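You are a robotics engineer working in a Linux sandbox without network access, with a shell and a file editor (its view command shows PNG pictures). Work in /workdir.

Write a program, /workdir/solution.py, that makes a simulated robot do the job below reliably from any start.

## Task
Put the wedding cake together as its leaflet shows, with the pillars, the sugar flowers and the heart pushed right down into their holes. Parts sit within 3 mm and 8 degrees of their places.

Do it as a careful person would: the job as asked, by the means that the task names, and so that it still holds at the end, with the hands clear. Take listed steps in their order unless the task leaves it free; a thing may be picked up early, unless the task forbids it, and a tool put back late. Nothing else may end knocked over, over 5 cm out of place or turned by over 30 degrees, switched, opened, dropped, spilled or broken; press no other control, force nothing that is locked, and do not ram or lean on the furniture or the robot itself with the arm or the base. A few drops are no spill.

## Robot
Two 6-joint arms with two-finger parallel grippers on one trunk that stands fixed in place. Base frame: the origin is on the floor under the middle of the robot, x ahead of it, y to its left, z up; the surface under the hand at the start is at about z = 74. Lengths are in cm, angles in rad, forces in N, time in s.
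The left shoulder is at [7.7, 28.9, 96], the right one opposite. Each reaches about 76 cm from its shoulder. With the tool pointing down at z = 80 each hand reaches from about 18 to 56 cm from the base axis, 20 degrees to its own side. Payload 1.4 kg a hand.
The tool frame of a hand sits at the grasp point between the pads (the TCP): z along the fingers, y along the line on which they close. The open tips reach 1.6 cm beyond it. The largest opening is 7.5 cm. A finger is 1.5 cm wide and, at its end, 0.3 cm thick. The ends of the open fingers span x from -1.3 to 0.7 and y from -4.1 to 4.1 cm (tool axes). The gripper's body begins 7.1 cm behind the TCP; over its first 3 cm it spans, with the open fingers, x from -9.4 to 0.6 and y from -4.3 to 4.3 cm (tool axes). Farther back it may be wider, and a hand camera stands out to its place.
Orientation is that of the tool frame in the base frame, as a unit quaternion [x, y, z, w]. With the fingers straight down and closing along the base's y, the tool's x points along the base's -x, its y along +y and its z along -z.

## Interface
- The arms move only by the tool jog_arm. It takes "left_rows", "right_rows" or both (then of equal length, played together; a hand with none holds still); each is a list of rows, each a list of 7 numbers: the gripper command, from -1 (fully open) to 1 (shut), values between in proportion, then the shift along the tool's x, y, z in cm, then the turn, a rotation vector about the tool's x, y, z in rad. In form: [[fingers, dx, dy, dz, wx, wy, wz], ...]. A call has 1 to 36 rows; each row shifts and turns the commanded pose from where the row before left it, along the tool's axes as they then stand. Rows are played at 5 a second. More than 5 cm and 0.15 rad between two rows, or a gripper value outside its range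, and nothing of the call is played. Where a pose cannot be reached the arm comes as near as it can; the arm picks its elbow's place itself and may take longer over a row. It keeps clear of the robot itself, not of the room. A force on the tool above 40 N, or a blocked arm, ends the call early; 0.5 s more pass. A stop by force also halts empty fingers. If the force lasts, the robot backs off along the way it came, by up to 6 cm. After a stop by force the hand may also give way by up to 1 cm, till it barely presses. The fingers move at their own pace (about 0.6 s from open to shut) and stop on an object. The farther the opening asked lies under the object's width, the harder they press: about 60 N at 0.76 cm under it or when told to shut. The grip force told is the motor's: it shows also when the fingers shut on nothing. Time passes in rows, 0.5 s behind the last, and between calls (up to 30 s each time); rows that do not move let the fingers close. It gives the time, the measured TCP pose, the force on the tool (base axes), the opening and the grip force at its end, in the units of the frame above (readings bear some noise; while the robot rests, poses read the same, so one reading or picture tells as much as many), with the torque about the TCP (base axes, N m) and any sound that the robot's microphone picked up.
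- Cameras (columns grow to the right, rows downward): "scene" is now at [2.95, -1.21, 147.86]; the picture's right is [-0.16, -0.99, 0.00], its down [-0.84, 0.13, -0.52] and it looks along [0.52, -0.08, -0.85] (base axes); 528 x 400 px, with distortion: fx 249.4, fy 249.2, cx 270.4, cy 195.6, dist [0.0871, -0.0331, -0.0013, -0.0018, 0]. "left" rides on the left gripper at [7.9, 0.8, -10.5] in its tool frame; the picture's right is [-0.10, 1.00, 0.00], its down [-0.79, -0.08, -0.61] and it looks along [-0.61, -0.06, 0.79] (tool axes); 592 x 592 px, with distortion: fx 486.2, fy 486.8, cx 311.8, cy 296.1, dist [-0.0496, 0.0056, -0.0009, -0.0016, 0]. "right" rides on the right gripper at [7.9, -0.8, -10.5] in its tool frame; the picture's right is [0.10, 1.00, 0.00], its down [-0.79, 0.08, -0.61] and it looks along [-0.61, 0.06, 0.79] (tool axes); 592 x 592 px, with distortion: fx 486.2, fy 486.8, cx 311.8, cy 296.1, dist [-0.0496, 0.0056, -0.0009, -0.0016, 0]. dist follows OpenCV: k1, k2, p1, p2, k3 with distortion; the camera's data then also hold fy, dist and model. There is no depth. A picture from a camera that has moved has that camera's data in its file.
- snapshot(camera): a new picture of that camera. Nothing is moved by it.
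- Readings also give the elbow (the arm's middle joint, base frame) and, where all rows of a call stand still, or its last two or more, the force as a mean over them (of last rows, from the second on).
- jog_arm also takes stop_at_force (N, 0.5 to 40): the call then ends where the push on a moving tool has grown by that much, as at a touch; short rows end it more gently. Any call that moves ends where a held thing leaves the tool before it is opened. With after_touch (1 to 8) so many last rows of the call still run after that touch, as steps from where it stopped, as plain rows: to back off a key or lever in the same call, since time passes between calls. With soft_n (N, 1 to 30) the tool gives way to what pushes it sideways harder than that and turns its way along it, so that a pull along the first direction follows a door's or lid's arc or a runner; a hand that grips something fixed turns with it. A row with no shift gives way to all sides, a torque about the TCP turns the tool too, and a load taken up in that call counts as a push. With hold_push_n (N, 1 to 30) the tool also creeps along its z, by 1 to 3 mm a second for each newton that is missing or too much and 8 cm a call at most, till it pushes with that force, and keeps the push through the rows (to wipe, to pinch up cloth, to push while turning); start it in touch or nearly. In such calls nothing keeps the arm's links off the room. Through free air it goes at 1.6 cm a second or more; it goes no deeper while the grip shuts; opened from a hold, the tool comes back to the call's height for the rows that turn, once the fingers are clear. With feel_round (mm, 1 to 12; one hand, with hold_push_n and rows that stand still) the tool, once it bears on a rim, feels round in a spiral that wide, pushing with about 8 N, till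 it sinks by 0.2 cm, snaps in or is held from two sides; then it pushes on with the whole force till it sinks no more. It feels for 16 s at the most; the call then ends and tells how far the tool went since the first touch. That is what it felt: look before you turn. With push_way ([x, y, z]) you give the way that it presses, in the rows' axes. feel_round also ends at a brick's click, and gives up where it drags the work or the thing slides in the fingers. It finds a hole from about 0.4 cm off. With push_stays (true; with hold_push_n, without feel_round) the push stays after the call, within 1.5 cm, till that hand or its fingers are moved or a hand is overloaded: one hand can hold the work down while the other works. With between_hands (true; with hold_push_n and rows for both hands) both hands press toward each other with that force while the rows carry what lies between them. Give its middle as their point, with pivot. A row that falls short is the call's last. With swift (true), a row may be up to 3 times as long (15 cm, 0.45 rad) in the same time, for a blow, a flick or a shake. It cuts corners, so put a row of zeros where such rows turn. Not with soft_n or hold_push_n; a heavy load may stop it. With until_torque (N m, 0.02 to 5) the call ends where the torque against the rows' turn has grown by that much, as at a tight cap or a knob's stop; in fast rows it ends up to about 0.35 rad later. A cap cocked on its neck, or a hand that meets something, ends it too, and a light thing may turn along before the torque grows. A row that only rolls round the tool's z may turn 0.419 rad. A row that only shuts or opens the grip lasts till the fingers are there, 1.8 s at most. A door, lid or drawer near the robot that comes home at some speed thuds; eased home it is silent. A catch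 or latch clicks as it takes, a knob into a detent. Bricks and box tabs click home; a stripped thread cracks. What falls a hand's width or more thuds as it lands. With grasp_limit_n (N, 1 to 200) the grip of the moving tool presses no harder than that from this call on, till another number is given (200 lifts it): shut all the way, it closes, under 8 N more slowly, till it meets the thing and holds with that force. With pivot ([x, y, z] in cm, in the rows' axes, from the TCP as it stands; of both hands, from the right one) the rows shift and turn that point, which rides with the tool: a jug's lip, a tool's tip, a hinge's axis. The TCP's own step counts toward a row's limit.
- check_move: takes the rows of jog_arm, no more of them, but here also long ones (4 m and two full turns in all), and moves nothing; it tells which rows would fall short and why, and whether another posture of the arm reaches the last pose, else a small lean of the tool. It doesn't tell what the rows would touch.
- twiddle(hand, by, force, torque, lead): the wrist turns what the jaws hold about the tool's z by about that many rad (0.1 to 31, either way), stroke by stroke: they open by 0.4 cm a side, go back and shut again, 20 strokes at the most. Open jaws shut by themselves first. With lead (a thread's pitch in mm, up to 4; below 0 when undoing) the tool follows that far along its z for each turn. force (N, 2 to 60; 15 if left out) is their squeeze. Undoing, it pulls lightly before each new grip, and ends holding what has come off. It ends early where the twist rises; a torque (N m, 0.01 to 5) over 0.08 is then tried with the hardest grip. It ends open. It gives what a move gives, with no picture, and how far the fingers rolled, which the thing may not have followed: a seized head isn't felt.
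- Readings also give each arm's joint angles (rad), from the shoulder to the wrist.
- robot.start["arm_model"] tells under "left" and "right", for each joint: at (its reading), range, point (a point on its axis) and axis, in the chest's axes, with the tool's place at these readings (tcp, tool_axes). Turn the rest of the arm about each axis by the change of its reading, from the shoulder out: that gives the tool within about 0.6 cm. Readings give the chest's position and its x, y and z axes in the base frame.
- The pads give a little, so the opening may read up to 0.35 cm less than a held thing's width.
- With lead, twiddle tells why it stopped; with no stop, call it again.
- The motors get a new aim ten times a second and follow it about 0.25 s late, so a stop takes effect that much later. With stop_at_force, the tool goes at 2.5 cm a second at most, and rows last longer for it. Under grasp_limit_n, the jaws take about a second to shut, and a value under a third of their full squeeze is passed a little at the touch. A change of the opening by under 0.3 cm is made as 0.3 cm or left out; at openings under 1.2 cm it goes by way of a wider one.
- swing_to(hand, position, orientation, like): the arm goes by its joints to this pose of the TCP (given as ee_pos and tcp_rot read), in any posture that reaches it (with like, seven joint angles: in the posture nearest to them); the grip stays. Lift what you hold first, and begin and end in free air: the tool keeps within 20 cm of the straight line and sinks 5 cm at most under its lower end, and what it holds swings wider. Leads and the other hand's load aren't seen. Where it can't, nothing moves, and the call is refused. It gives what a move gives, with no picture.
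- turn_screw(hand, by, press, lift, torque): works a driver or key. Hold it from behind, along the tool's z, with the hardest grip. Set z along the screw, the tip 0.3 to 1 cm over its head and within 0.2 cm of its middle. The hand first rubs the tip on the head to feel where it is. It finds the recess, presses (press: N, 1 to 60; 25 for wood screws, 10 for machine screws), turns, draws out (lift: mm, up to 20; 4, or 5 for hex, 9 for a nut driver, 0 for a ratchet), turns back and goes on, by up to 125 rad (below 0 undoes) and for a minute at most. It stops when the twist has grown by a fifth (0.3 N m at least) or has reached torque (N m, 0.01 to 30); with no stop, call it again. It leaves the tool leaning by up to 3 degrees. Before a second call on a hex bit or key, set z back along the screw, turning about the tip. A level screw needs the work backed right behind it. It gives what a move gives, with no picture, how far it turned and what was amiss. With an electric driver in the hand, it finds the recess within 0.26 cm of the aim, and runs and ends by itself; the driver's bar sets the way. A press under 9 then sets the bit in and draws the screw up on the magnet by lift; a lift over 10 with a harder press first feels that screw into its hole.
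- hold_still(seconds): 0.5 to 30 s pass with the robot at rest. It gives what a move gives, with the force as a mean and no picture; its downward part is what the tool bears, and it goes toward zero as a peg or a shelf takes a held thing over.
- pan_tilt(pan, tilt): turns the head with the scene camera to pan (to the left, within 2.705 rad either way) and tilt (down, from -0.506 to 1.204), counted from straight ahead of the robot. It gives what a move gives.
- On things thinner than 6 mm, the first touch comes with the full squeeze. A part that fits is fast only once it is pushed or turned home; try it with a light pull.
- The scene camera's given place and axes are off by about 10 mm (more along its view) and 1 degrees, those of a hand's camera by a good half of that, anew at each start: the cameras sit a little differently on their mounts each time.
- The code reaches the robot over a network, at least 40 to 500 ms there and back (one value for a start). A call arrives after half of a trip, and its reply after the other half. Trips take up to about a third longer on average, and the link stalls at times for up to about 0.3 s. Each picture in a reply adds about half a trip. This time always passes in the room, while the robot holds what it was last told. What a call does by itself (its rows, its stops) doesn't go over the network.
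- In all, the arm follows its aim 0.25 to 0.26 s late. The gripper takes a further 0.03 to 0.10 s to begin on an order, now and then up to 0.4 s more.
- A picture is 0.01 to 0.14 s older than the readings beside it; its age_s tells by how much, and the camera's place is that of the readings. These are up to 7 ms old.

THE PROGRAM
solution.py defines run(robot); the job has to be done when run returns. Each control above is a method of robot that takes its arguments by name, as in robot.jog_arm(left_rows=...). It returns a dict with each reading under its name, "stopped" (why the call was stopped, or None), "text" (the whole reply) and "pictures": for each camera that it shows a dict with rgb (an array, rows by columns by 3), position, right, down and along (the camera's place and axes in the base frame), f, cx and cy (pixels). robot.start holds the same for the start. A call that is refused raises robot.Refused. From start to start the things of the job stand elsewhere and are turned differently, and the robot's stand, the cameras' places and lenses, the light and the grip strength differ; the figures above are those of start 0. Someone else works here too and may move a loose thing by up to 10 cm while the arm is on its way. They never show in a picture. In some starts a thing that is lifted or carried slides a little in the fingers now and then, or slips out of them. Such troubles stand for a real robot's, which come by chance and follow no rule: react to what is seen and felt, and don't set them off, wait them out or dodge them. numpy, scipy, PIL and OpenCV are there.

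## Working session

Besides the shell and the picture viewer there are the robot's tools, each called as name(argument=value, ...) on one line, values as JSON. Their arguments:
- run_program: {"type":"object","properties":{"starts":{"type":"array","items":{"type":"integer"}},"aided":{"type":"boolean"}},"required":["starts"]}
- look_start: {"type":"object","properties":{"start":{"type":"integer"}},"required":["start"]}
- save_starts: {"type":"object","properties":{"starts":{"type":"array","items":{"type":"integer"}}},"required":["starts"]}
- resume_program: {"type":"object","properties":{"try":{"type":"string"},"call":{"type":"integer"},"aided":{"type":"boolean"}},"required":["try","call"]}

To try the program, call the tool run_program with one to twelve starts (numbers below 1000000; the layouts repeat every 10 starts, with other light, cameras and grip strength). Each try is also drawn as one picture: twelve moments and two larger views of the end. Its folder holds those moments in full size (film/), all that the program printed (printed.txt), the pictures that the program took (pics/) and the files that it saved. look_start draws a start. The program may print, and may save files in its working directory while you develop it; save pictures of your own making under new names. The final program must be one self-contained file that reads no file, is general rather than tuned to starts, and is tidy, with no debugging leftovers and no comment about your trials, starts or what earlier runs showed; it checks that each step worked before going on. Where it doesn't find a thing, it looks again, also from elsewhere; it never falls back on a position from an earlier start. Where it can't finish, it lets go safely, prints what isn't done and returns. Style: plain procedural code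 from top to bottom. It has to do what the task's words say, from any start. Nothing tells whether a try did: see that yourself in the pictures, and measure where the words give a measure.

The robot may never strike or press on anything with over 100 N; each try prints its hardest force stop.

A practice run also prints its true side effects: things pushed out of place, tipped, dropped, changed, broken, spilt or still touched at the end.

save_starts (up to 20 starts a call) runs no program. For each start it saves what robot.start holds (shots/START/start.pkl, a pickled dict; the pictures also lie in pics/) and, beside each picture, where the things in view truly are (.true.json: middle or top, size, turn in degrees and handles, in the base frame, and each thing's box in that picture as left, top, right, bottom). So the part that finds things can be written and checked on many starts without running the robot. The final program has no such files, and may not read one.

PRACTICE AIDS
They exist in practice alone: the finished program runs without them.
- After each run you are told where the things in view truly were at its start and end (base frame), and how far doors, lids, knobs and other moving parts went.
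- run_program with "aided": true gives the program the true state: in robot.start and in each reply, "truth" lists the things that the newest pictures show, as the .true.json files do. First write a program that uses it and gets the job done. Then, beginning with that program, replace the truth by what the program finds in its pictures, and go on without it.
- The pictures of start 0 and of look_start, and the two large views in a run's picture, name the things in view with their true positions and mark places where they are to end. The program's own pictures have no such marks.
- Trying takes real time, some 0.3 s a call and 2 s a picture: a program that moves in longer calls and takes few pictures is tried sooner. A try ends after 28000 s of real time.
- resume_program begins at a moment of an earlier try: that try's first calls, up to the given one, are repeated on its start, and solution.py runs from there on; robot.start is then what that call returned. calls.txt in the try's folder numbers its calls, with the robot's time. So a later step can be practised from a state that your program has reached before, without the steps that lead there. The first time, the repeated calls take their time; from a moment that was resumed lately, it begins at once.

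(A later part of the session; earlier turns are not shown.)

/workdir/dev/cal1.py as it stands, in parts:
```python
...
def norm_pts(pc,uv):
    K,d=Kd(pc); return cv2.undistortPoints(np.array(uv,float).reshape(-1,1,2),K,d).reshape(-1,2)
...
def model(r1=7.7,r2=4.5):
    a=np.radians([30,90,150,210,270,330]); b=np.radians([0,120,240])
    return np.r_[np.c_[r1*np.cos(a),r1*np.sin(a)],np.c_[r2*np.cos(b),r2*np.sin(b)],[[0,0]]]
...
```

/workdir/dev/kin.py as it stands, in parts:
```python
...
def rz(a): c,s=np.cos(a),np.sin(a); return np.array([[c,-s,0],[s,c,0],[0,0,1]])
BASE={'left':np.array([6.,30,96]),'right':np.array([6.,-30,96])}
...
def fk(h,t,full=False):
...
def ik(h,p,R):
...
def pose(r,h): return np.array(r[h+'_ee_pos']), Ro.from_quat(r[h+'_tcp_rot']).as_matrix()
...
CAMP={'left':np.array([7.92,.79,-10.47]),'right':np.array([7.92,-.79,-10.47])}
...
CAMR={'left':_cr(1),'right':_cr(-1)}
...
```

```bash
cd /workdir; cat > dev/cal2.py <<'E'
from cal1 import *
np.set_printoptions(precision=2,suppress=True,linewidth=220)
A=pickle.load(open('/workdir/dev/calV.pkl','rb'))
def torque(h,t,com=(0,0,6.5)):
    p,R,P,Ax=fk(h,t,True)
    ms=[(1.3,(P[1]+P[2])/2,1),(.9,(P[2]+P[3])/2,2),(.45,(P[3]+P[4])/2,3),(.35,P[4]+R[:,2]*1,4),(.8,P[4]+R@np.array(com),5)]
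    return np.array([sum(m*9.81*np.cross(c-P[j],[0,0,-1])@Ax[j] for m,c,k in ms if k>=j)/100 for j in range(6)])
def prep(V):
    for v in V:
        h=v['h']; R=v['R']@CAMR[h].T; p=v['c']-R@CAMP[h]
        v['t']=ik(h,p,R); v['tau']=torque(h,v['t']); v['lag']=v['t']-ik(h,*v['cmd'])
        _,_,P,Ax=fk(h,v['t'],True); v['P']=P; v['Ax']=Ax
def unpack(x): return dict(cp=x[0:3],cr=x[3:6],off=x[6:12],k=x[12:18],b=x[18:24],d=x[24:30],bp=x[30:33],br=x[33:35],L=x[35:38])
N=38
def cam(v,x):
    u=unpack(x); h=v['h']
    t=v['t']+(u['off']+u['k']*v['tau']+u['b']*np.tanh(v['tau']/.05)+u['d']*np.tanh(v['lag']/.003))*np.pi/180
    p,R,P,Ax=fk(h,t,True)
    for i in range(3): dd=P[i+2]-P[i+1]; p=p+u['L'][i]*dd/np.linalg.norm(dd)
    Rb=Ro.from_rotvec(np.radians([*u['br'],0])).as_matrix(); p=BASE[h]+Rb@(p-BASE[h])+u['bp']; R=Rb@R
    return p+R@(CAMP[h]+u['cp']),R@CAMR[h]@Ro.from_rotvec(np.radians(u['cr'])).as_matrix()
def res(V,x,r1,r2,cake):
    M=model(r1,r2)@rz(np.radians(cake[2]))[:2,:2].T+cake[:2]; out=[]
    for v in V:
        c,R=cam(v,x); X=(np.c_[M[v['j']],np.zeros(len(v['j']))]+v['C']-c)@R
        out.append(((X[:,:2]/X[:,2:]-v['n'])*486).ravel())
    return np.concatenate(out)
def fit(V,sig,r=None):
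    sig=np.array(sig,float); act=sig>0
    def f(z):
        x=np.zeros(N); x[act]=z[:-5]; r1,r2=(z[-5:-3] if r is None else r)
        return np.r_[res(V,x,r1,r2,z[-3:]),z[:-5]/sig[act],z[-3:]/[.03,.03,.3],(z[-5:-3]-[8.2,4.6])*.1]
    s=least_squares(f,np.r_[np.zeros(act.sum()),8.2,4.6,0,0,0],loss='soft_l1',f_scale=2)
    x=np.zeros(N); x[act]=s.x[:-5]; e=s.fun[:-(act.sum()+5)]
    return x,s.x[-5:],np.sqrt((e**2).mean()),np.median(np.abs(e))
if __name__=='__main__':
  for s,V in A.items():
    prep(V)
    for h in BASE:
        W=[v for v in V if v['h']==h]
        for name,sig in [('off',[.5]*3+[.5]*3+[2]*6+[0]*26),('off+k',[.5]*6+[2]*6+[0,1,1,2,2,0]+[0]*20),('off+k+b',[.5]*6+[2]*6+[0,1,1,2,2,0]+[0,0,0,1,1,0]+[0]*14),('all',[.5]*6+[2]*6+[0,1,1,2,2,0]+[0,0,0,1,1,0]+[1]*6+[0]*8),('all+',[.5]*6+[2]*6+[0,1,1,2,2,0]+[0,0,0,1,1,0]+[1]*6+[.3]*8)]:
            x,z,e,m=fit(W,sig)
            print(s,h,name,'rms %.2f med %.2f'%(e,m),z)
            if name=='all': print('   ',{k:v for k,v in unpack(x).items() if np.any(v)})
E
cd dev; time python3 cal2.py 2>&1 | sed 's/array//g'
```

```text
1 left off rms 0.91 med 0.58 [ 8.11  4.61  0.91 -0.06  0.42]
1 left off+k rms 0.85 med 0.53 [ 7.96  4.53  0.03 -0.02 -0.06]
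1 left off+k+b rms 0.85 med 0.53 [ 7.96  4.53  0.03 -0.02 -0.06]
1 left all rms 0.59 med 0.42 [ 8.    4.55  0.06 -0.03 -0.15]
    {'cp': ([ 0.63, -0.17, -0.38]), 'cr': ([-0.63,  0.44,  0.21]), 'off': ([-0.06, -3.65,  0.87, -0.76,  1.  , -2.36]), 'k': ([0.  , 0.21, 0.25, 0.32, 2.51, 0.  ]), 'b': ([ 0.  ,  0.  ,  0.  , -1.38,  0.08,  0.  ]), 'd': ([ 0.1 ,  0.04,  0.04,  0.03, -0.01,  0.01])}
1 left all+ rms 0.40 med 0.24 [ 8.01  4.56  0.   -0.   -0.13]
1 right off rms 1.50 med 0.95 [ 8.2   4.67 -0.01 -0.01  0.12]
1 right off+k rms 1.44 med 0.75 [8.15 4.64 0.01 0.   0.2 ]
1 right off+k+b rms 1.42 med 0.84 [ 8.15  4.64 -0.   -0.    0.26]
1 right all rms 0.59 med 0.38 [8.08 4.6  0.03 0.02 0.31]
    {'cp': ([-0.58, -0.25,  1.21]), 'cr': ([-0.05,  0.12,  0.24]), 'off': ([ 0.61, -0.99, -0.11, -1.06,  1.35,  0.86]), 'k': ([ 0.  ,  0.07,  0.14,  0.07, -1.08,  0.  ]), 'b': ([ 0.  ,  0.  ,  0.  , -0.28,  0.18,  0.  ]), 'd': ([0.17, 0.06, 0.03, 0.04, 0.1 , 0.04])}
1 right all+ rms 0.49 med 0.28 [ 8.09  4.6   0.   -0.    0.21]
3 left off rms 1.28 med 0.81 [ 8.1   4.61  0.05 -0.05  0.42]
3 left off+k rms 1.25 med 0.75 [ 8.1   4.61  0.01 -0.01  0.48]
3 left off+k+b rms 1.24 med 0.72 [ 8.1   4.61  0.01 -0.01  0.47]
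3 left all rms 0.70 med 0.42 [ 8.08  4.6   0.03 -0.03  0.39]
    {'cp': ([ 0.09, -0.16,  0.96]), 'cr': ([-0.33,  0.41,  0.29]), 'off': ([ 0.19, -0.67, -0.2 , -0.03,  0.47, -0.74]), 'k': ([0.  , 0.07, 0.04, 0.36, 1.73, 0.  ]), 'b': ([ 0.  ,  0.  ,  0.  , -0.03,  0.02,  0.  ]), 'd': ([0.12, 0.09, 0.03, 0.06, 0.  , 0.14])}
3 left all+ rms 0.63 med 0.36 [ 8.1   4.6  -0.   -0.    0.15]
3 right off rms 1.15 med 0.79 [ 8.19  4.66 -0.4  -0.07  0.69]
3 right off+k rms 1.14 med 0.81 [ 8.24  4.68 -0.06 -0.04  0.57]
3 right off+k+b rms 1.09 med 0.79 [ 8.24  4.69 -0.06 -0.04  0.58]
3 right all rms 0.63 med 0.36 [ 8.17  4.64 -0.02 -0.02  0.14]
    {'cp': ([ 0.5 ,  0.02, -0.73]), 'cr': ([-0.24, -0.56, -0.78]), 'off': ([ 0.32,  1.16,  0.96,  0.42,  0.65, -4.16]), 'k': ([ 0.  , -0.05, -0.28,  0.41, -1.07,  0.  ]), 'b': ([ 0.  ,  0.  ,  0.  , -0.05,  0.07,  0.  ]), 'd': ([0.16, 0.09, 0.04, 0.06, 0.11, 0.11])}
3 right all+ rms 0.44 med 0.23 [ 8.13  4.62  0.   -0.    0.13]
6 left off rms 1.25 med 0.90 [ 8.18  4.66 -0.32  0.04  0.02]
6 left off+k rms 1.23 med 0.89 [ 8.19  4.66 -0.09  0.03  0.07]
6 left off+k+b rms 1.23 med 0.89 [ 8.19  4.66 -0.08  0.03  0.08]
6 left all rms 0.67 med 0.44 [ 8.15  4.64 -0.05  0.02  0.22]
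    {'cp': ([0.01, 0.46, 0.11]), 'cr': ([-0.23,  0.01,  0.01]), 'off': ([ 0.18,  1.47, -3.2 ,  0.9 , -0.4 ,  1.53]), 'k': ([ 0.  , -0.04,  0.43, -0.19, -0.21,  0.  ]), 'b': ([ 0.  ,  0.  ,  0.  ,  0.42, -0.03,  0.  ]), 'd': ([0.12, 0.09, 0.03, 0.05, 0.04, 0.14])}
6 left all+ rms 0.60 med 0.37 [ 8.16  4.64 -0.    0.    0.05]
6 right off rms 1.94 med 1.28 [ 8.12  4.63 -0.56 -0.08 -0.21]
6 right off+k rms 1.95 med 1.26 [ 8.1   4.62 -0.08 -0.04 -0.37]
6 right off+k+b rms 1.91 med 1.22 [ 8.12  4.63 -0.16 -0.06 -0.41]
6 right all rms 0.91 med 0.55 [ 8.2   4.66 -0.21 -0.06 -0.63]
    {'cp': ([ 0.31, -0.18, -1.56]), 'cr': ([ 0.58, -0.47, -0.23]), 'off': ([-0.76,  2.61, -0.78,  1.43,  0.14,  0.79]), 'k': ([ 0.  , -0.1 ,  0.04, -0.16, -0.96,  0.  ]), 'b': ([ 0.  ,  0.  ,  0.  ,  0.34, -0.11,  0.  ]), 'd': ([0.19, 0.11, 0.03, 0.06, 0.09, 0.24])}
6 right all+ rms 0.71 med 0.40 [ 8.19  4.66 -0.    0.   -0.28]
real	0m35.059s
user	1m3.376s
sys	0m0.148s
```

```bash
cd /workdir/dev; cat > cal3.py <<'E'
from cal2 import *
for s,V in A.items():
    prep(V)
    for h in BASE:
        T=[];Lg=[];G=[]
        for v in V:
            if v['h']!=h: continue
            p,R=pose(v['r'],h); F=np.array(v['r'][h+'_force']); M=np.array(v['r'][h+'_torque'])
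            T.append([v['Ax'][j]@(np.cross((p-v['P'][j])/100,F)+M) for j in range(6)]); Lg.append(v['lag']); G.append(v['tau'])
        T,Lg,G=map(np.array,(T,Lg,G))
        o=[]
        for j in range(6):
            X=np.c_[Lg[:,j],G[:,j]]; c=np.linalg.lstsq(X,T[:,j],rcond=None)[0]; o.append('%.1f/%.2f(%.2f)'%(c[0],c[1],np.std(T[:,j]-X@c)))
        print(s,h,*o)
ims=[]
for s in (1,3,6):
    L=pickle.load(open(f'../runs/005_start{s}/log.pkl','rb'))
    row=[]
    for h in BASE:
        I=np.array([cv2.imdecode(e['png'],1) for e in L if e['kind']=='pic' and e['cam']==h])
        m=np.percentile(I,85,axis=0).astype(np.uint8); cv2.imwrite(f'../v/fing{s}{h}.png',m[:,:,::-1]); row.append(m[::-1,::-1,::-1])
    ims.append(np.vstack(row))
cv2.imwrite('../v/a.png',(255*(np.hstack(ims)/255)**.6).astype(np.uint8))
E
python3 cal3.py
```

```text
1 left 6.4/0.00(0.19) -29.8/0.03(0.23) 89.8/0.04(0.49) -51.1/0.39(0.91) 1.6/-0.14(0.09) 6.5/-0.00(0.12)
1 right 30.2/0.00(0.40) -20.0/0.02(0.54) 81.7/-0.06(0.63) -44.6/-0.48(1.10) 4.3/-0.63(0.13) 6.5/0.00(0.12)
3 left 17.3/0.00(0.28) -15.3/0.03(0.52) 81.0/-0.08(0.70) -51.3/0.28(0.86) 0.4/0.01(0.08) 2.8/0.00(0.12)
3 right 13.2/0.00(0.20) -18.6/0.01(0.47) 79.1/-0.09(0.44) -43.0/-0.67(0.77) 0.5/0.12(0.09) 2.3/0.00(0.13)
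6 left 15.9/0.00(0.26) -22.3/0.01(0.41) 81.4/-0.15(0.70) -38.4/-0.26(1.02) 0.9/-0.30(0.07) -1.4/0.00(0.11)
6 right 17.9/0.00(0.30) -21.7/0.02(0.48) 83.0/-0.11(0.81) -54.4/0.25(1.06) -1.6/0.22(0.10) 3.8/0.00(0.14)
```

View /workdir/v/a.png

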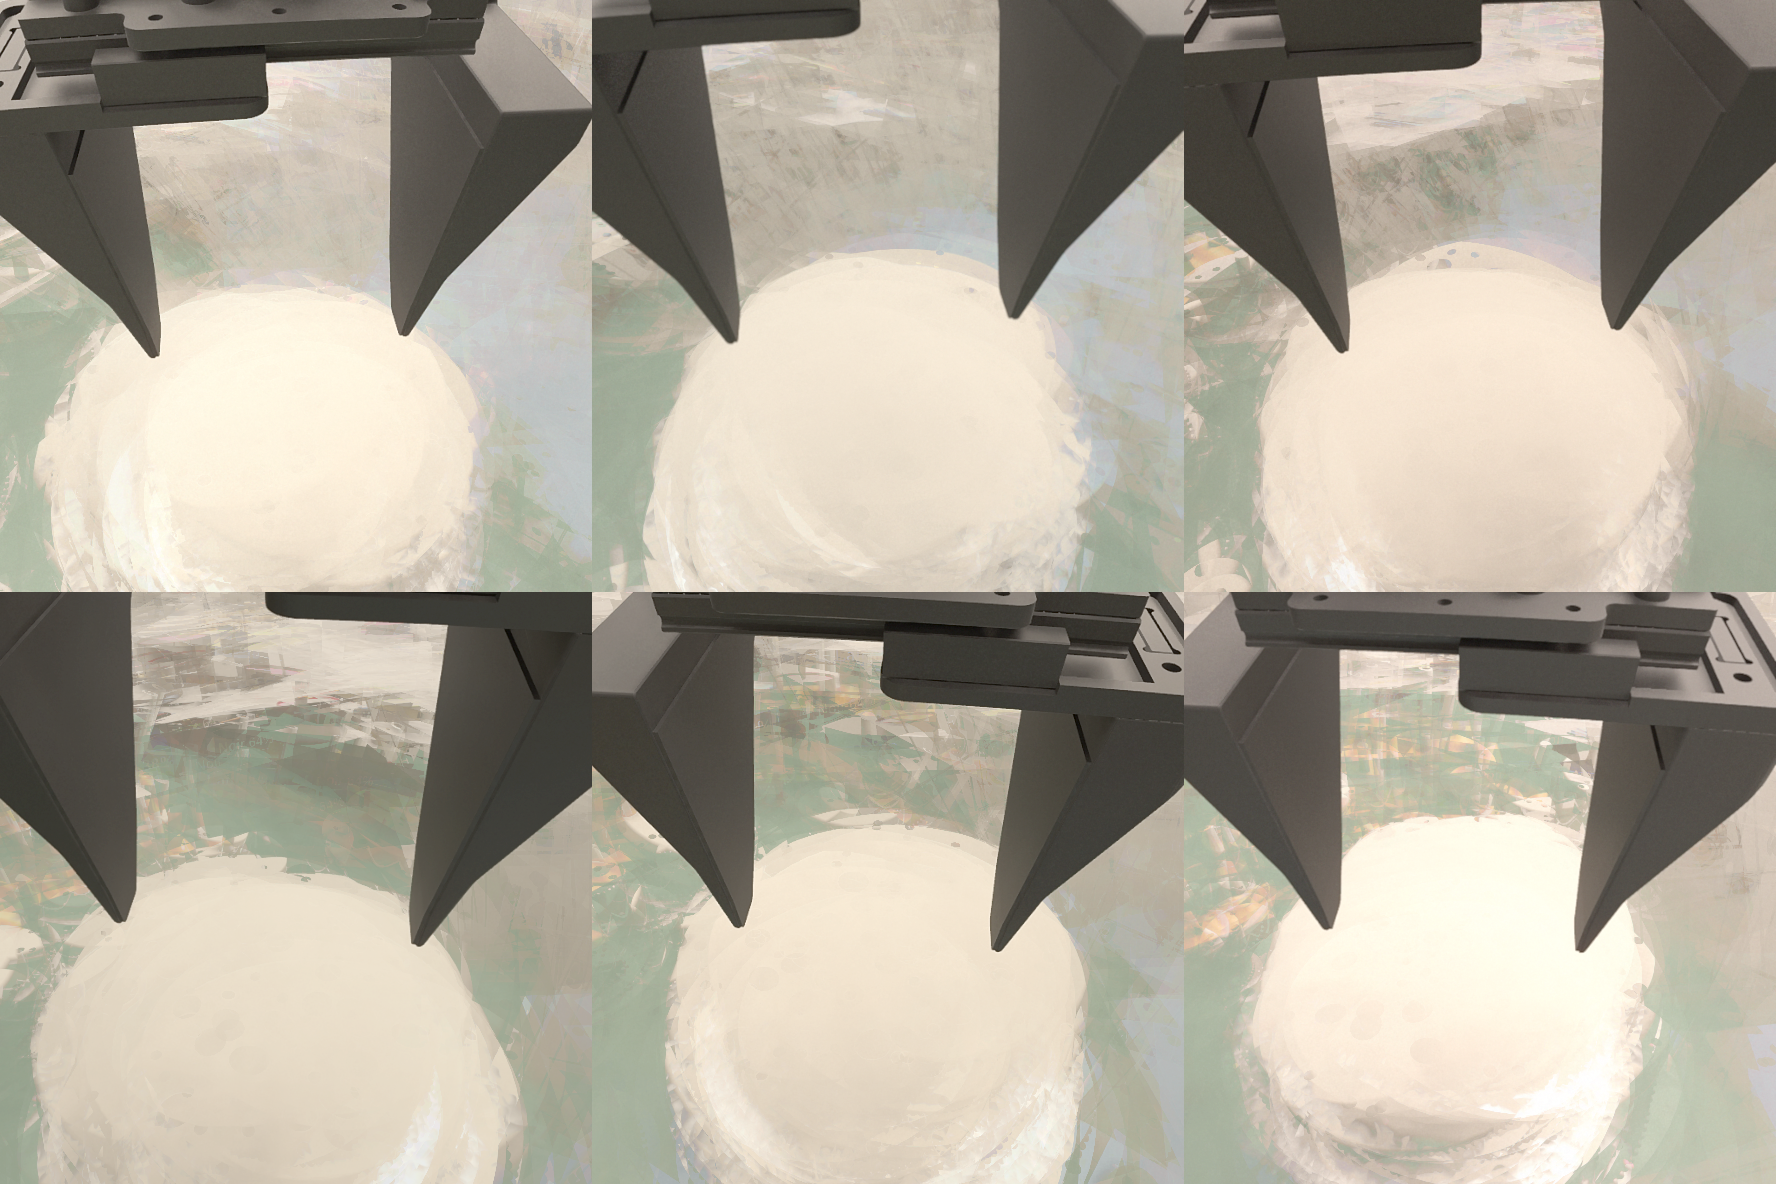

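```bash
cd /workdir/dev; cat > cal4.py <<'E'
from cal2 import *
def tips(m):
    g=m.astype(np.float32).mean(2); band=g[150:330]
    thr=(np.median(band[:40,150:450])+np.percentile(g[300:420],10))/2
    big=cv2.resize(g[150:350],None,fx=4,fy=4,interpolation=cv2.INTER_LINEAR)
    n,lab,st,ce=cv2.connectedComponentsWithStats((big<thr).astype(np.uint8)); out=[]
    for i in 1+np.argsort(-st[1:,4])[:2]:
        yy,xx=np.nonzero(lab==i); k=(xx>400)&(xx<2000); yy,xx=yy[k],xx[k]; k=yy<yy.min()+12
        out.append([(xx[k].mean()+.5)/4-.5,yy.min()/4-.5+150])
    return np.array(sorted(out))
pc=dict(f=486.2,fy=486.8,cx=311.8,cy=296.1,dist=[-0.0496,0.0056,-0.0009,-0.0016,0])
TP={}
for s,V in A.items():
    prep(V)
    for h in BASE: TP[s,h]=norm_pts(pc,tips(cv2.imread(f'../v/fing{s}{h}.png')))
def fit2(V,sig,tp,tip,wt=1):
    sig=np.array(sig,float); act=sig>0; h=V[0]['h']
    def f(z):
        x=np.zeros(N); x[act]=z[:-3]; u=unpack(x)
        X=(np.array([[tip[0],-tip[1],tip[2]],[tip[0],tip[1],tip[2]]])-CAMP[h]-u['cp'])@(CAMR[h]@Ro.from_rotvec(np.radians(u['cr'])).as_matrix())
        return np.r_[res(V,x,8.1,4.6,z[-3:]),wt*486*(X[:,:2]/X[:,2:]-tp).ravel(),z[:-3]/sig[act],z[-3:]/[.05,.05,.3]]
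    s=least_squares(f,np.zeros(act.sum()+3),loss='soft_l1',f_scale=2)
    x=np.zeros(N); x[act]=s.x[:-3]; e=s.fun[:-(act.sum()+3)]
    return x,s.x[-3:],np.sqrt((e[:-4]**2).mean()),e[-4:]
SIG=[.7]*3+[.6]*3+[2]*6+[0,.2,.3,.5,.5,0]+[0,0,0,0,0,0]+[.15]*6+[.15]*8
if __name__=='__main__':
  for (s,h),tp in TP.items():
    W=[v for v in A[s] if v['h']==h]
    x,z,e,m=fit2(W,SIG,tp,[0,3.9,1.6],1e-3); u=unpack(x)
    Rc=CAMR[h]@Ro.from_rotvec(np.radians(u['cr'])).as_matrix(); d=np.c_[tp,[1,1]]@Rc.T; c=CAMP[h]+u['cp']
    X=c+d*((1.6-c[2])/d[:,2:])
    print(s,h,'%.2f'%e,X.ravel(),'half %.3f'%(np.linalg.norm(X[1]-X[0])/2),u['cp'],u['cr'],u['off'],u['k'],u['d'],u['bp'],u['br'],u['L'])
E
python3 cal4.py
```

```text
1 left 0.42 [ 0.56 -3.99  1.6   0.6   3.92  1.6 ] half 3.951 [ 0.78 -0.08 -0.83] [-0.66  0.29  0.01] [ 0.06 -0.46  0.27 -2.25  1.01 -2.46] [0.   0.04 0.   0.26 0.63 0.  ] [0.12 0.04 0.03 0.01 0.02 0.03] [-0.76  0.19  0.07] [ 0.59 -0.14] [-0.03 -0.13 -0.04]
1 right 0.57 [ 0.55 -3.99  1.6   0.55  3.98  1.6 ] half 3.982 [-0.63 -0.28  1.18] [0.14 0.19 0.33] [ 0.62 -0.51 -0.15 -1.53  1.32  1.02] [ 0.    0.04  0.12 -0.01 -0.01  0.  ] [0.17 0.06 0.03 0.04 0.1  0.06] [-0.19 -0.06  0.03] [-0.37 -0.28] [-0.03  0.01 -0.08]
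3 left 0.64 [ 0.22 -4.2   1.6   0.22  3.98  1.6 ] half 4.091 [-0.04 -0.16  0.43] [0.02 0.37 0.23] [ 0.12 -1.25  0.5  -0.1   0.52 -0.68] [ 0.    0.09 -0.08  0.26  0.3   0.  ] [ 0.09  0.09  0.03  0.07 -0.04  0.14] [-0.04  0.13 -0.39] [0.16 0.  ] [-0.17  0.17  0.09]
3 right 0.47 [ 0.5  -4.    1.6   0.53  3.95  1.6 ] half 3.975 [ 0.37 -0.05 -0.57] [-0.17 -0.37 -0.68] [ 0.37  0.56  0.58  0.42  0.57 -3.98] [ 0.    0.01 -0.13  0.41  0.06  0.  ] [0.17 0.09 0.04 0.05 0.11 0.12] [ 0.14  0.17 -0.08] [-0.38 -0.69] [-0.03  0.03  0.01]
6 left 0.61 [ 0.44 -3.95  1.6   0.45  4.    1.6 ] half 3.974 [-0.03  0.51  0.3 ] [-0.32 -0.1  -0.02] [ 0.04  0.46 -2.12  1.47 -0.36  1.43] [0.   0.02 0.32 0.05 0.43 0.  ] [0.13 0.09 0.02 0.04 0.05 0.14] [ 0.34 -0.11 -0.08] [ 0.26 -0.24] [-0.03  0.   -0.01]
6 right 0.73 [ 0.41 -4.    1.6   0.38  4.01  1.6 ] half 4.009 [ 0.3  -0.26 -1.01] [ 0.32 -0.29 -0.07] [-0.38 -0.55  1.39  2.33  0.    0.92] [ 0.    0.07 -0.14  0.52  0.27  0.  ] [0.18 0.1  0.03 0.07 0.09 0.2 ] [ 0.84  0.2  -0.17] [-0.32 -0.63] [-0.09  0.2   0.2 ]
```

```bash
cd /workdir/dev; cat > cal5.py <<'E'
from cal4 import *
out=[]
for (s,h) in [(6,'right'),(1,'left')]:
    tp=TP[s,h]; W=[v for v in A[s] if v['h']==h]
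    x,z,e,m=fit2(W,SIG,tp,[0.48,3.97,1.6],1); u=unpack(x); print(e,m)
    Rc=CAMR[h]@Ro.from_rotvec(np.radians(u['cr'])).as_matrix(); c=CAMP[h]+u['cp']
    im=cv2.imread(f'../v/fing{s}{h}.png'); im=(255*(im/255)**.45).astype(np.uint8); K,d=Kd(pc)
    for y in (-3.75,3.75):
        xs,zs=np.meshgrid(np.arange(-10,2,.03),np.arange(-9,3,.03))
        X=(np.stack([xs,xs*0+y,zs],-1).reshape(-1,3)-c)@Rc
        uv=cv2.projectPoints(X,np.zeros(3),np.zeros(3),K,d)[0].reshape(*xs.shape,2).astype(np.float32)
        o=cv2.remap(im,uv[...,0],uv[...,1],1)
        for k in range(13):
            q=int(k/.03); cv2.line(o,(q,0),(q,400),(0,0,255) if k==10 else (255,150,0),1); cv2.line(o,(0,q),(400,q),(0,0,255) if k==9 else (255,150,0),1)
        out.append(o)
cv2.imwrite('../v/a.png',np.hstack(out))
E
python3 cal5.py
```

```text
0.7376628797473653 [ 0.32  0.18  0.1  -0.46]
0.43005813395418563 [ 0.86  0.43 -0.14  0.34]
```

View /workdir/v/a.png

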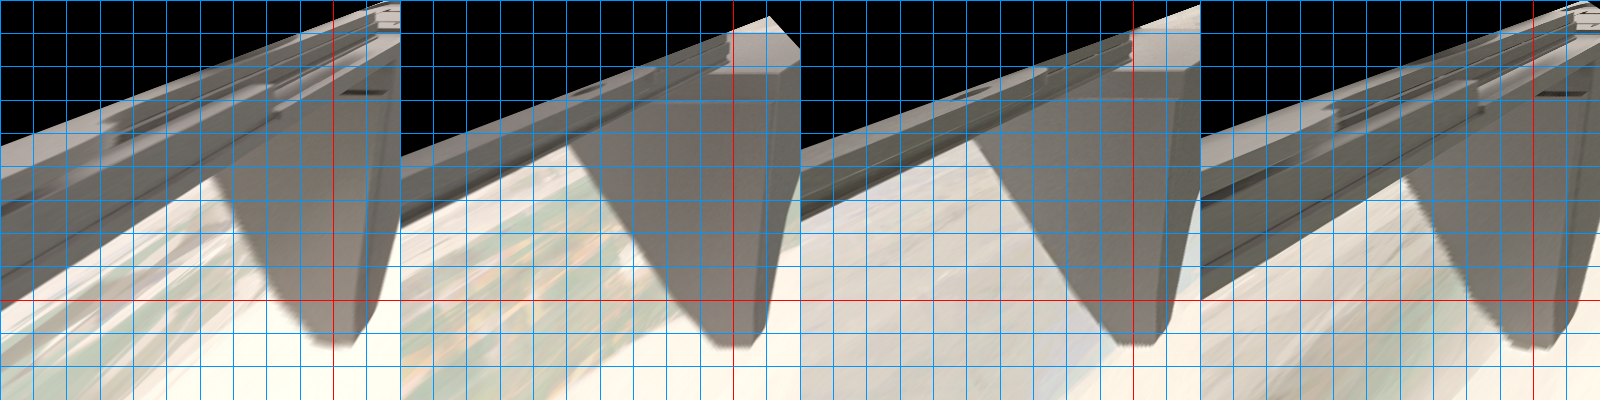

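```bash
cd /workdir/dev; cat > c1_kin.py <<'E'
from types import SimpleNamespace as Record

import cv2
import numpy as np
from scipy.optimize import least_squares
from scipy.spatial.transform import Rotation

# Lengths are in cm, angles in rad, forces in N.

HANDS = ("left", "right")
UP = np.array([0.0, 0.0, 1.0])
TABLE_Z = 74.0

# The arm: shoulder offset, upper arm, forearm, wrist link, and the TCP as seen from the wrist.
SHOULDER, UPPER_ARM, FOREARM, WRIST = 2.0, 26.4, 25.225, 7.4
TOOL = np.array([4.4, 0.0, 16.63])
ELBOW_BEND = 0.2402
JOINT_LOW = np.array([-2.4, -1.535, 0.0, -1.296, -1.536, -2.059])
JOINT_HIGH = np.array([2.4, 2.059, 2.814, 1.776, 1.536, 2.059])
FINGERTIP = np.array([0.48, 3.97, 1.6])

# The errors that calibration finds for each arm: name, count and expected size.
ERRORS = (("cam_shift", [0.7] * 3), ("cam_turn", [0.01] * 3), ("zero", [0.035] * 6),
          ("sag", [1e-6, 0.003, 0.004, 0.006, 0.006, 1e-6]), ("play", [0.001] * 6),
          ("base_shift", [0.25] * 3), ("base_turn", [0.004] * 2))
ERROR_SIZE = np.concatenate([size for _, size in ERRORS])
USUAL_PLAY = np.array([0.0024, 0.0014, 0.0006, 0.0009, 0.001, 0.002])


def unit(v):
    v = np.asarray(v, float)
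    return v / np.maximum(np.linalg.norm(v, axis=-1, keepdims=True), 1e-9)


def norm(v):
    return np.linalg.norm(v, axis=-1)


def turn(axis, angle):
    """Rotation matrices about the x (0), y (1) or z (2) axis."""
    angle = np.asarray(angle, float)
    i, j = (axis + 1) % 3, (axis + 2) % 3
    m = np.zeros(angle.shape + (3, 3))
    m[..., axis, axis] = 1
    m[..., i, i] = m[..., j, j] = np.cos(angle)
    m[..., j, i] = np.sin(angle)
    m[..., i, j] = -m[..., j, i]
    return m


def rotation(vector):
    return Rotation.from_rotvec(vector).as_matrix()


def rotvec(matrix):
    return Rotation.from_matrix(matrix).as_rotvec()


def apply(matrices, vectors):
    return (matrices @ np.asarray(vectors, float)[..., None])[..., 0]


def leaning(heading, lean, roll=0.0):
    """The tool pointing down, tipped by `lean` toward the compass direction `heading`."""
    return turn(2, heading) @ turn(1, np.pi - np.asarray(lean)) @ turn(2, roll)


def chain(arm, q):
    """Nominal tool pose, joint points and joint axes for joint angles q (..., 6)."""
    r1 = turn(2, q[..., 0])
    r2 = r1 @ turn(1, q[..., 1])
    r3 = r2 @ turn(1, q[..., 2])
    r4 = r3 @ turn(1, q[..., 3])
    rot = r4 @ turn(0, q[..., 4]) @ turn(2, q[..., 5])
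    shoulder = arm.base + SHOULDER * r1[..., 0]
    elbow = shoulder + UPPER_ARM * r2[..., 2]
    knuckle = elbow + FOREARM * r3[..., 2]
    wrist = knuckle + WRIST * r4[..., 2]
    points = np.stack([arm.base + 0 * wrist, shoulder, elbow, knuckle, wrist, wrist], -2)
    axes = np.stack([r1[..., 2], r1[..., 1], r1[..., 1], r1[..., 1], r4[..., 0], rot[..., 2]], -2)
    return wrist + rot @ TOOL, rot, points, axes


def nominal_joints(arm, pos, rot):
    """Joint angles for nominal tool poses; NaN where the arm is too short."""
    w = pos - rot @ TOOL - arm.base
    q0 = np.arctan2(w[..., 1], w[..., 0])
    m = turn(2, -q0) @ rot
    pitch = (np.arctan2(m[..., 0, 2], m[..., 2, 2]) + 1) % (2 * np.pi) - 1
    r = np.hypot(w[..., 0], w[..., 1]) - SHOULDER - WRIST * np.sin(pitch)
    z = w[..., 2] - WRIST * np.cos(pitch)
    c = (r * r + z * z - UPPER_ARM ** 2 - FOREARM ** 2) / (2 * UPPER_ARM * FOREARM)
    q2 = np.where(np.abs(c) <= 1, np.arccos(np.clip(c, -1, 1)), np.nan)
    q1 = np.arctan2(r, z) - np.arctan2(FOREARM * np.sin(q2), UPPER_ARM + FOREARM * np.cos(q2))
    return np.stack([q0, q1, q2, pitch - q1 - q2, np.arcsin(np.clip(-m[..., 1, 2], -1, 1)),
                     np.arctan2(m[..., 1, 0], m[..., 1, 1])], -1)


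def joint_room(q):
    """How far the nearest joint is from its limit; negative out of reach."""
    return np.nan_to_num(np.minimum(q - JOINT_LOW, JOINT_HIGH - q).min(-1), nan=-9.0)


def gravity_torque(arm, q):
    _, rot, points, axes = chain(arm, q)
    middles = [(points[..., i, :] + points[..., i + 1, :]) / 2 for i in (1, 2, 3)]
    middles += [points[..., 4, :] + reach * rot[..., 2] for reach in (1.0, 6.5)]
    torque = np.zeros(q.shape)
    for link, (mass, middle) in enumerate(zip((1.3, 0.9, 0.45, 0.35, 0.8), middles)):
        lever = middle[..., None, :] - points
        torque += (np.arange(6) <= link + 1) * 0.0981 * mass * (
            lever[..., 0] * axes[..., 1] - lever[..., 1] * axes[..., 0])
    return torque


def set_errors(arm, values):
    arm.errors = values
    parts = np.split(values, np.cumsum([len(size) for _, size in ERRORS])[:-1])
    for (name, _), part in zip(ERRORS, parts):
        setattr(arm, name, part)
    arm.base_rot = rotation([*arm.base_turn, 0])
    arm.cam_pos = arm.mount_pos + arm.cam_shift
    arm.cam_rot = arm.mount_rot @ rotation(arm.cam_turn)


def true_pose(arm, q, heading=0.0, torque=None):
    """Where the tool really is at motor readings q, after the joints last moved by `heading`."""
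    torque = gravity_torque(arm, q) if torque is None else torque
    pos, rot = chain(arm, q + arm.zero + arm.sag * torque - (USUAL_PLAY + arm.play) * heading)[:2]
    return arm.base + arm.base_shift + (pos - arm.base) @ arm.base_rot.T, arm.base_rot @ rot


def joints_for(arm, pos, rot):
    """The motor readings at which the tool really has this pose."""
    pos = arm.base + (pos - arm.base - arm.base_shift) @ arm.base_rot
    q = nominal_joints(arm, pos, arm.base_rot.T @ rot) - arm.zero
    return q - arm.sag * gravity_torque(arm, q)


def make_arm(start, hand):
    side = 1 if hand == "left" else -1
    along = unit([-0.609, -0.0597 * side, 0.791])
    right = unit(np.cross(np.cross(along, [-0.0977 * side, 0.9952, 0]), along))
    first, second = start["arm_model"][hand]["point"][:2]
    arm = Record(name=hand, side=side, base=np.array([*first[:2], second[2]]) + start["chest position"],
                 mount_pos=np.array([7.92, 0.79 * side, -10.47]),
                 mount_rot=np.column_stack([right, np.cross(along, right), along]),
                 q=None, heading=np.zeros(6), grip=-1.0, sights=[], tips=None, load=None)
    set_errors(arm, np.zeros(len(ERROR_SIZE)))
    return arm
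E
cat > c2_move.py <<'E'


# ---------------------------------------------------------------- moving and looking

def take_readings(world, reply):
    world.reply = reply
    for arm in world.arms.values():
        q = nominal_joints(arm, np.array(reply[arm.name + "_ee_pos"]),
                           Rotation.from_quat(reply[arm.name + "_tcp_rot"]).as_matrix())
        if arm.q is not None:
            arm.heading = np.where(np.abs(q - arm.q) > 0.004, np.sign(q - arm.q), arm.heading)
        arm.q = q
        arm.pos, arm.rot = true_pose(arm, q, arm.heading)
        arm.gap = reply[arm.name + "_finger_gap"]
        arm.force = np.array(reply[arm.name + "_force"])


def rows_through(arm, aims, grip):
    """Rows for jog_arm that lead the commanded pose through these joint angles."""
    pos, rot = chain(arm, np.vstack([arm.aim, aims]))[:2]
    back = rot[:-1].transpose(0, 2, 1)
    steps = np.hstack([apply(back, np.diff(pos, axis=0)), rotvec(back @ rot[1:])])
    return [[float(grip), *map(float, step)] for step in steps]


def spaced(arm, aims, step=4.5, swing=0.14):
    """The same way through the joint angles, cut into rows that jog_arm accepts."""
    out, last = [], arm.aim
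    for aim in aims:
        way = np.linspace(last, aim, 9)
        pos, rot = chain(arm, way)[:2]
        turns = norm(rotvec(rot[:-1].transpose(0, 2, 1) @ rot[1:]))
        count = int(np.ceil(8 * max(norm(np.diff(pos, axis=0)).max() / step, turns.max() / swing, 0.01)))
        out.extend(np.linspace(last, aim, count + 1)[1:])
        last = aim
    return np.array(out)


def play(world, arm, aims, **options):
    """Command the joint angles one after the other. Returns why the call stopped early, or None."""
    aims = spaced(arm, aims)
    for first in range(0, len(aims), 36):
        part = aims[first:first + 36]
        reply = world.robot.jog_arm(**{arm.name + "_rows": rows_through(arm, part, arm.grip)}, **options)
        arm.aim = part[-1]
        take_readings(world, reply)
        if reply["stopped"]:
            return reply["stopped"]
    return None


def set_opening(world, arm, gap, squeeze=None, rows=1):
    arm.grip = float(np.clip(1 - 2 * gap / 7.5, -1, 1))
    options = {} if squeeze is None else {"grasp_limit_n": squeeze}
    play(world, arm, [arm.aim] * rows, **options)


def look(world, arm=None):
    """A new picture from this arm's camera, or from the head's, with the camera's corrected pose."""
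    name = arm.name if arm else "scene"
    shot = world.robot.snapshot(camera=name)["pictures"][name]
    view = Record(arm=arm, rgb=np.asarray(shot["rgb"]), dist=np.array(shot.get("dist", np.zeros(5)), float),
                  matrix=np.array([[shot["f"], 0, shot["cx"]], [0, shot.get("fy", shot["f"]), shot["cy"]], [0, 0, 1]]),
                  pos=np.array(shot["position"], float), rot=np.column_stack([shot["right"], shot["down"], shot["along"]]))
    if arm:
        rot = view.rot @ arm.mount_rot.T
        view.q = nominal_joints(arm, view.pos - rot @ arm.mount_pos, rot)
        view.heading, view.gap = arm.heading, arm.gap
        place_view(view)
    return view


def place_view(view):
    view.tool_pos, view.tool_rot = true_pose(view.arm, view.q, view.heading)
    view.pos = view.tool_pos + view.tool_rot @ view.arm.cam_pos
    view.rot = view.tool_rot @ view.arm.cam_rot


def project(view, points):
    """Pixels of base-frame points (..., 3)."""
    local = (np.asarray(points, float) - view.pos) @ view.rot
    depth = np.maximum(local[..., 2], 0.5)
    x, y = np.clip(local[..., 0] / depth, -1.6, 1.6), np.clip(local[..., 1] / depth, -1.6, 1.6)
    k1, k2, p1, p2, k3 = view.dist
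    r2 = x * x + y * y
    gain = 1 + r2 * (k1 + r2 * (k2 + r2 * k3))
    u = x * gain + 2 * p1 * x * y + p2 * (r2 + 2 * x * x)
    v = y * gain + p1 * (r2 + 2 * y * y) + 2 * p2 * x * y
    return np.stack([view.matrix[0, 0] * u + view.matrix[0, 2], view.matrix[1, 1] * v + view.matrix[1, 2]], -1)


def straighten(view, pixels):
    """Pixels as points (x, y, 1) in the camera's frame."""
    flat = cv2.undistortPoints(np.asarray(pixels, float).reshape(-1, 1, 2), view.matrix, view.dist)
    return np.hstack([flat[:, 0], np.ones((len(flat), 1))])


def on_level(view, pixels, z):
    """Where the rays through these pixels meet the level plane at height z."""
    rays = straighten(view, pixels) @ view.rot.T
    return view.pos + rays * (z - view.pos[2]) / np.minimum(rays[:, 2:], -1e-3)
E
cat > c3_cal.py <<'E'


# ---------------------------------------------------------------- calibrating on the bottom tier

CAKE_TOP = 82.2


def ring(radius, degrees):
    return radius * np.column_stack([np.cos(np.radians(degrees)), np.sin(np.radians(degrees)), np.zeros(len(degrees))])


# The bottom tier's holes: six for roses, three for pillars, one for the large rose.
CAKE_HOLES = np.vstack([ring(8.1, [30, 90, 150, 210, 270, 330]), ring(4.6, [0, 120, 240]), [[0, 0, 0]]])
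HOLE_WIDTHS = np.array([0.6] * 6 + [1.7] * 3 + [0.6])


def cake_holes(cake):
    return CAKE_HOLES @ turn(2, cake[2]).T + [cake[0], cake[1], CAKE_TOP]


def dark_spots(view):
    """Round dark spots on an even, lighter ground: column, row and area of each."""
    grey = cv2.GaussianBlur(view.rgb.astype(np.float32).mean(2), (0, 0), 0.8)
    ground = cv2.morphologyEx(grey, cv2.MORPH_CLOSE, np.ones((75, 75), np.uint8))
    count, labels, stats, _ = cv2.connectedComponentsWithStats((grey < 0.62 * ground).astype(np.uint8))
    spots = []
    for i in range(1, count):
        x, y, w, h, area = stats[i]
        if area < 15 or max(w, h) > 85 or area < 0.5 * w * h or min(x, y) < 6 \
                or x + w > grey.shape[1] - 6 or y + h > grey.shape[0] - 6:
            continue
        box = np.s_[y - 6:y + h + 6, x - 6:x + w + 6]
        spot = (labels[box] == i).astype(np.uint8)
        near = cv2.dilate(spot, np.ones((7, 7), np.uint8))
        around = grey[box][cv2.dilate(spot, np.ones((13, 13), np.uint8)) > near]
        level = np.median(around)
        if around.min() < 0.72 * level or level < 45 or grey[box][spot > 0].min() > 0.45 * level:
            continue
        weight = np.clip((0.85 - grey[box] / level) / 0.4, 0, 1) * near
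        rows, columns = np.mgrid[box]
        spots.append([(columns * weight).sum() / weight.sum(), (rows * weight).sum() / weight.sum(), weight.sum()])
    return np.array(spots).reshape(-1, 3)


def holes_on_level(view, z, spots=None):
    """The dark spots taken as holes in a level top at height z: pixels, places and widths."""
    spots = dark_spots(view) if spots is None else spots
    if not len(spots):
        return np.zeros((0, 2)), np.zeros((0, 3)), np.zeros(0)
    places = on_level(view, spots[:, :2], z)
    depth = (places - view.pos) @ view.rot[:, 2]
    area = spots[:, 2] * np.abs(depth) ** 3 / abs(view.pos[2] - z) / view.matrix[0, 0] ** 2
    return spots[:, :2], places, 2 * np.sqrt(area / np.pi)


def match_holes(view, holes, widths, reach):
    """Pair the picture's holes with the known ones, which may seem shifted by up to `reach`."""
    pixels, places, seen_widths = holes_on_level(view, holes[0, 2])
    unlike = 99 * (np.abs(np.log(seen_widths[:, None] / widths)) > 0.4)
    offsets = places[:, None] - holes
    slack = 0.3 + 0.28 * reach
    best, pairs = 0, (pixels[:0], np.zeros(0, int))
    for shift in offsets[norm(offsets) + unlike < reach]:
        misses = norm(offsets - shift) + unlike
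        good = misses.min(1) < slack
        score = (1.3 * slack - misses.min(1)[good]).sum()
        if score > best:
            best, pairs = score, (pixels[good], misses.argmin(1)[good])
    return pairs


def find_fingertips(views):
    """The two open fingertips, as the dark points that stay put against the bright cake."""
    grey = np.percentile([view.rgb.mean(2) for view in views], 85, axis=0).astype(np.float32)
    level = (np.median(grey[150:190, 150:450]) + np.percentile(grey[300:420], 10)) / 2
    fine = cv2.resize(grey[150:350], None, fx=4, fy=4)
    _, labels, stats, _ = cv2.connectedComponentsWithStats((fine < level).astype(np.uint8))
    tips = []
    for i in 1 + np.argsort(-stats[1:, 4])[:2]:
        rows, columns = np.nonzero(labels[:, 400:2000] == i)
        if len(rows):
            tips.append([(columns[rows < rows.min() + 12].mean() + 400.5) / 4 - 0.5, rows.min() / 4 + 149.5])
    tips = np.array(sorted(tips))
    if len(tips) < 2 or not 220 < tips[1, 0] - tips[0, 0] < 350 or abs(tips[1, 1] - tips[0, 1]) > 45:
        return None
    return straighten(views[0], tips)[:, :2]


def calibrate(world):
    """Fit both arms' errors and the cake's place to all sights of the cake's holes so far."""
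    arms = [arm for arm in world.arms.values() if arm.sights]
    data = []
    for arm in arms:
        q, heading = (np.array([getattr(sight, key) for sight in arm.sights]) for key in ("q", "heading"))
        which = np.concatenate([np.full(len(sight.holes), i) for i, sight in enumerate(arm.sights)])
        data.append((q, heading, gravity_torque(arm, q), which, np.concatenate([s.holes for s in arm.sights]),
                     np.vstack([sight.rays for sight in arm.sights])))

    def misses(values):
        out = [values[3:], (values[:3] - world.cake_guess) / [4, 4, 0.2]]
        holes = cake_holes(values[:3])
        for arm, part, (q, heading, torque, which, index, rays) in zip(arms, values[3:].reshape(len(arms), -1), data):
            set_errors(arm, part * ERROR_SIZE)
            pos, rot = true_pose(arm, q, heading, torque)
            local = (np.einsum("nji,nj->ni", rot[which], holes[index] - pos[which]) - arm.cam_pos) @ arm.cam_rot
            out.append(486 * (local[:, :2] / local[:, 2:] - rays).ravel())
            if arm.tips is not None:
                local = (FINGERTIP * [[1, -1, 1], [1, 1, 1]] - arm.cam_pos) @ arm.cam_rot
                out.append(900 * (local[:, :2] / local[:, 2:] - arm.tips).ravel())
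        return np.concatenate(out)

    first = np.concatenate([world.cake] + [arm.errors / ERROR_SIZE for arm in arms])
    fit = least_squares(misses, first, loss="soft_l1", f_scale=2.5, max_nfev=25)
    world.cake = fit.x[:3]
    left = misses(fit.x)[len(first):]
    take_readings(world, world.reply)
    return float(np.median(np.abs(left)))


def add_sight(world, view, reach):
    pixels, index = match_holes(view, cake_holes(world.cake), HOLE_WIDTHS, reach)
    if len(set(index)) == len(index) >= 5:
        view.arm.sights.append(Record(q=view.q, heading=view.heading, holes=index,
                                      rays=straighten(view, pixels)[:, :2]))
        return True
    return False
E
cat > x_dev.py <<'E'


import pickle, time
DEV = Record(log=[], f=None)
def say(*a):
    if DEV.f is None: DEV.f = open('log.txt', 'w')
    with np.printoptions(precision=2, suppress=True, linewidth=200):
        print(*['%.3f' % x if isinstance(x, float) else x for x in a], file=DEV.f, flush=True)
def tr(world, name, near=None):
    L = [t for t in world.reply.get('truth', []) if t['name'] == name]
    if near is not None: L.sort(key=lambda t: norm(np.array(t['centre']) - near))
    return L
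def keep(view, tag=None, **kw):
    d = {k: v for k, v in vars(view).items() if k not in ('arm', 'rgb')}
    DEV.log.append(dict(d, hand=view.arm.name if view.arm else None, errors=view.arm.errors if view.arm else None, tag=tag, png=cv2.imencode('.png', view.rgb)[1], **kw))
    return view
def dump(): pickle.dump(DEV.log, open('log.pkl', 'wb'))
def begin(robot):
    world = Record(robot=robot, arms={h: make_arm(robot.start, h) for h in HANDS})
    take_readings(world, robot.start)
    for arm in world.arms.values(): arm.aim = arm.q
    return world
def park(world, arm): play(world, arm, [np.array([.9 * arm.side, -.3, 1.6, 1.5, 0, 0])])
def line(world, arm, pos, rot, n=None, **kw):
    p0, R0 = true_pose(arm, arm.aim); w = rotvec(R0.T @ rot); pos = np.array(pos, float)
    n = n or int(max(1, np.ceil(norm(pos - p0) / 4), np.ceil(norm(w) / .12))); s = np.arange(1, n + 1)[:, None] / n
    q = joints_for(arm, p0 + s * (pos - p0), R0 @ rotation(s * w))
    assert joint_room(q).min() > 0, (pos, q)
    return play(world, arm, q, **kw)
def dev_cal(world, arm, count=12):
    rng = np.random.default_rng(1); C = np.array([*world.cake[:2], CAKE_TOP]); views = []; Q = []
    az0 = np.arctan2(*(C - arm.base)[1::-1])
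    while len(Q) < 150:
        R = leaning(az0 + rng.uniform(-.9, .9), rng.uniform(-.2, .8), rng.uniform(-.8, .8))
        d = R @ arm.cam_rot @ unit([rng.uniform(-.1, .1), rng.uniform(-.25, -.08), 1])
        cam = C - d * rng.uniform(21, 32); p = cam - R @ arm.cam_pos; q = nominal_joints(arm, p, R)
        if joint_room(q) < .15 or q[2] < .4 or p[2] < 91 or cam[2] < 97 or p[0] < 28 or d[2] > -.55 or (p + R @ [-9.4, 0, -7])[2] < 94: continue
        Q.append(q)
    Q = np.array(Q); ch = [0]
    while len(ch) < count: ch.append(int(norm(Q[:, None] - Q[ch]).min(1).argmax()))
    while ch:
        i = min(ch, key=lambda i: norm(Q[i] - arm.aim)); ch.remove(i)
        play(world, arm, [Q[i]]); v = look(world, arm); add_sight(world, v, 4.5); views.append(v)
    arm.tips = find_fingertips(views); t = time.process_time()
    e = calibrate(world)
    say('cal', arm.name, len(arm.sights), e, world.cake, 'cpu', time.process_time() - t, arm.cam_shift, np.degrees(arm.zero), arm.tips is not None)
def dev_cake(world):
    t = tr(world, 'bottom cake tier')[0]
    world.cake = np.array([*t['centre'][:2], np.radians(t['yaw'] + 90)]); world.cake_guess = world.cake.copy(); say('true cake', world.cake)
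FRICTION = np.array([.005, .021, .015, .015, .016, .02])
def settle(world, arm, pos, rot, point=np.zeros(3), tol=.1, tries=6):
    goal = joints_for(arm, pos, rot)
    for k in range(tries):
        miss = arm.pos + arm.rot @ point - pos - rot @ point
        say('   settle', k, miss, (goal - arm.q) * 1000)
        if norm(miss) < tol: break
        e = goal - arm.q
        play(world, arm, [np.where(np.abs(e) > [.002, .003, .004, .005, .005, .01], goal + np.sign(e) * FRICTION, arm.q)])
E
cat > e2.py <<'E'
def run(robot):
    w = begin(robot); L, R = w.arms['left'], w.arms['right']; dev_cake(w)
    park(w, L); park(w, R); dev_cal(w, L); park(w, L); dev_cal(w, R); park(w, R)
    pickle.dump((L.errors, R.errors, w.cake), open('cal.pkl', 'wb'))
    # one hand seen by the other, and by the head
    for rot in [leaning(-1.2, 0, 0), leaning(-1.0, .5, 1.5), leaning(-1.0, .5, -1.2)]:
        play(w, L, [joints_for(L, np.array([38., 12, 97]), rot)])
        play(w, R, [joints_for(R, np.array([38., -8, 106]), leaning(1.2, .85))])
        keep(look(w, R), 'shape', other=(L.pos, L.rot)); keep(look(w), 'shape', other=(L.pos, L.rot))
    park(w, L)
    play(w, R, [joints_for(R, np.array([36., -25, 95]), leaning(0.2, .45))])
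    # repeatability of a fixed approach
    goal = R.aim.copy(); back = np.array([.03, -.07, -.06, .07, .07, .07])
    for k in range(10):
        g = goal + k * .002
        play(w, R, [g + back * 1.0, g + back, g + back / 2, g]); say('rep', (R.q - g) * 1000)
    for k in range(8):
        g = goal + k * .002
        play(w, R, [g + back * 1.0, g + back, g]); say('rep1', (R.q - g) * 1000)
    for k in range(8):
        g = goal + k * .004; amp = FRICTION * [2.5, 1.6, 1.7, 1.7, 1.7, 1.6]
        play(w, R, [g + amp * (-1) ** i * a for i, a in enumerate(np.linspace(1.3, .4, 9))] + [g]); say('dither', (R.q - g) * 1000)
    for k in range(4):
        g = goal + [.0, .02 * k, -.01 * k, .03 * k, 0, 0]; p, rot = chain(R, g)[:2]
        t0 = w.reply['time_s']
        r = robot.swing_to(hand='right', position=list(map(float, p)), orientation=list(map(float, Rotation.from_matrix(rot).as_quat())))
        take_readings(w, r); R.aim = g; say('swing', (R.q - g) * 1000, r['time_s'] - t0, r['text'].split('\n')[-1], [k for k in r if k not in robot.start])
    dump()
E
cd ..; ./mk dev/c1_kin.py dev/c2_move.py dev/c3_cal.py dev/x_dev.py dev/e2.py; python3 -c "import solution"
```

```text
(no output)
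```

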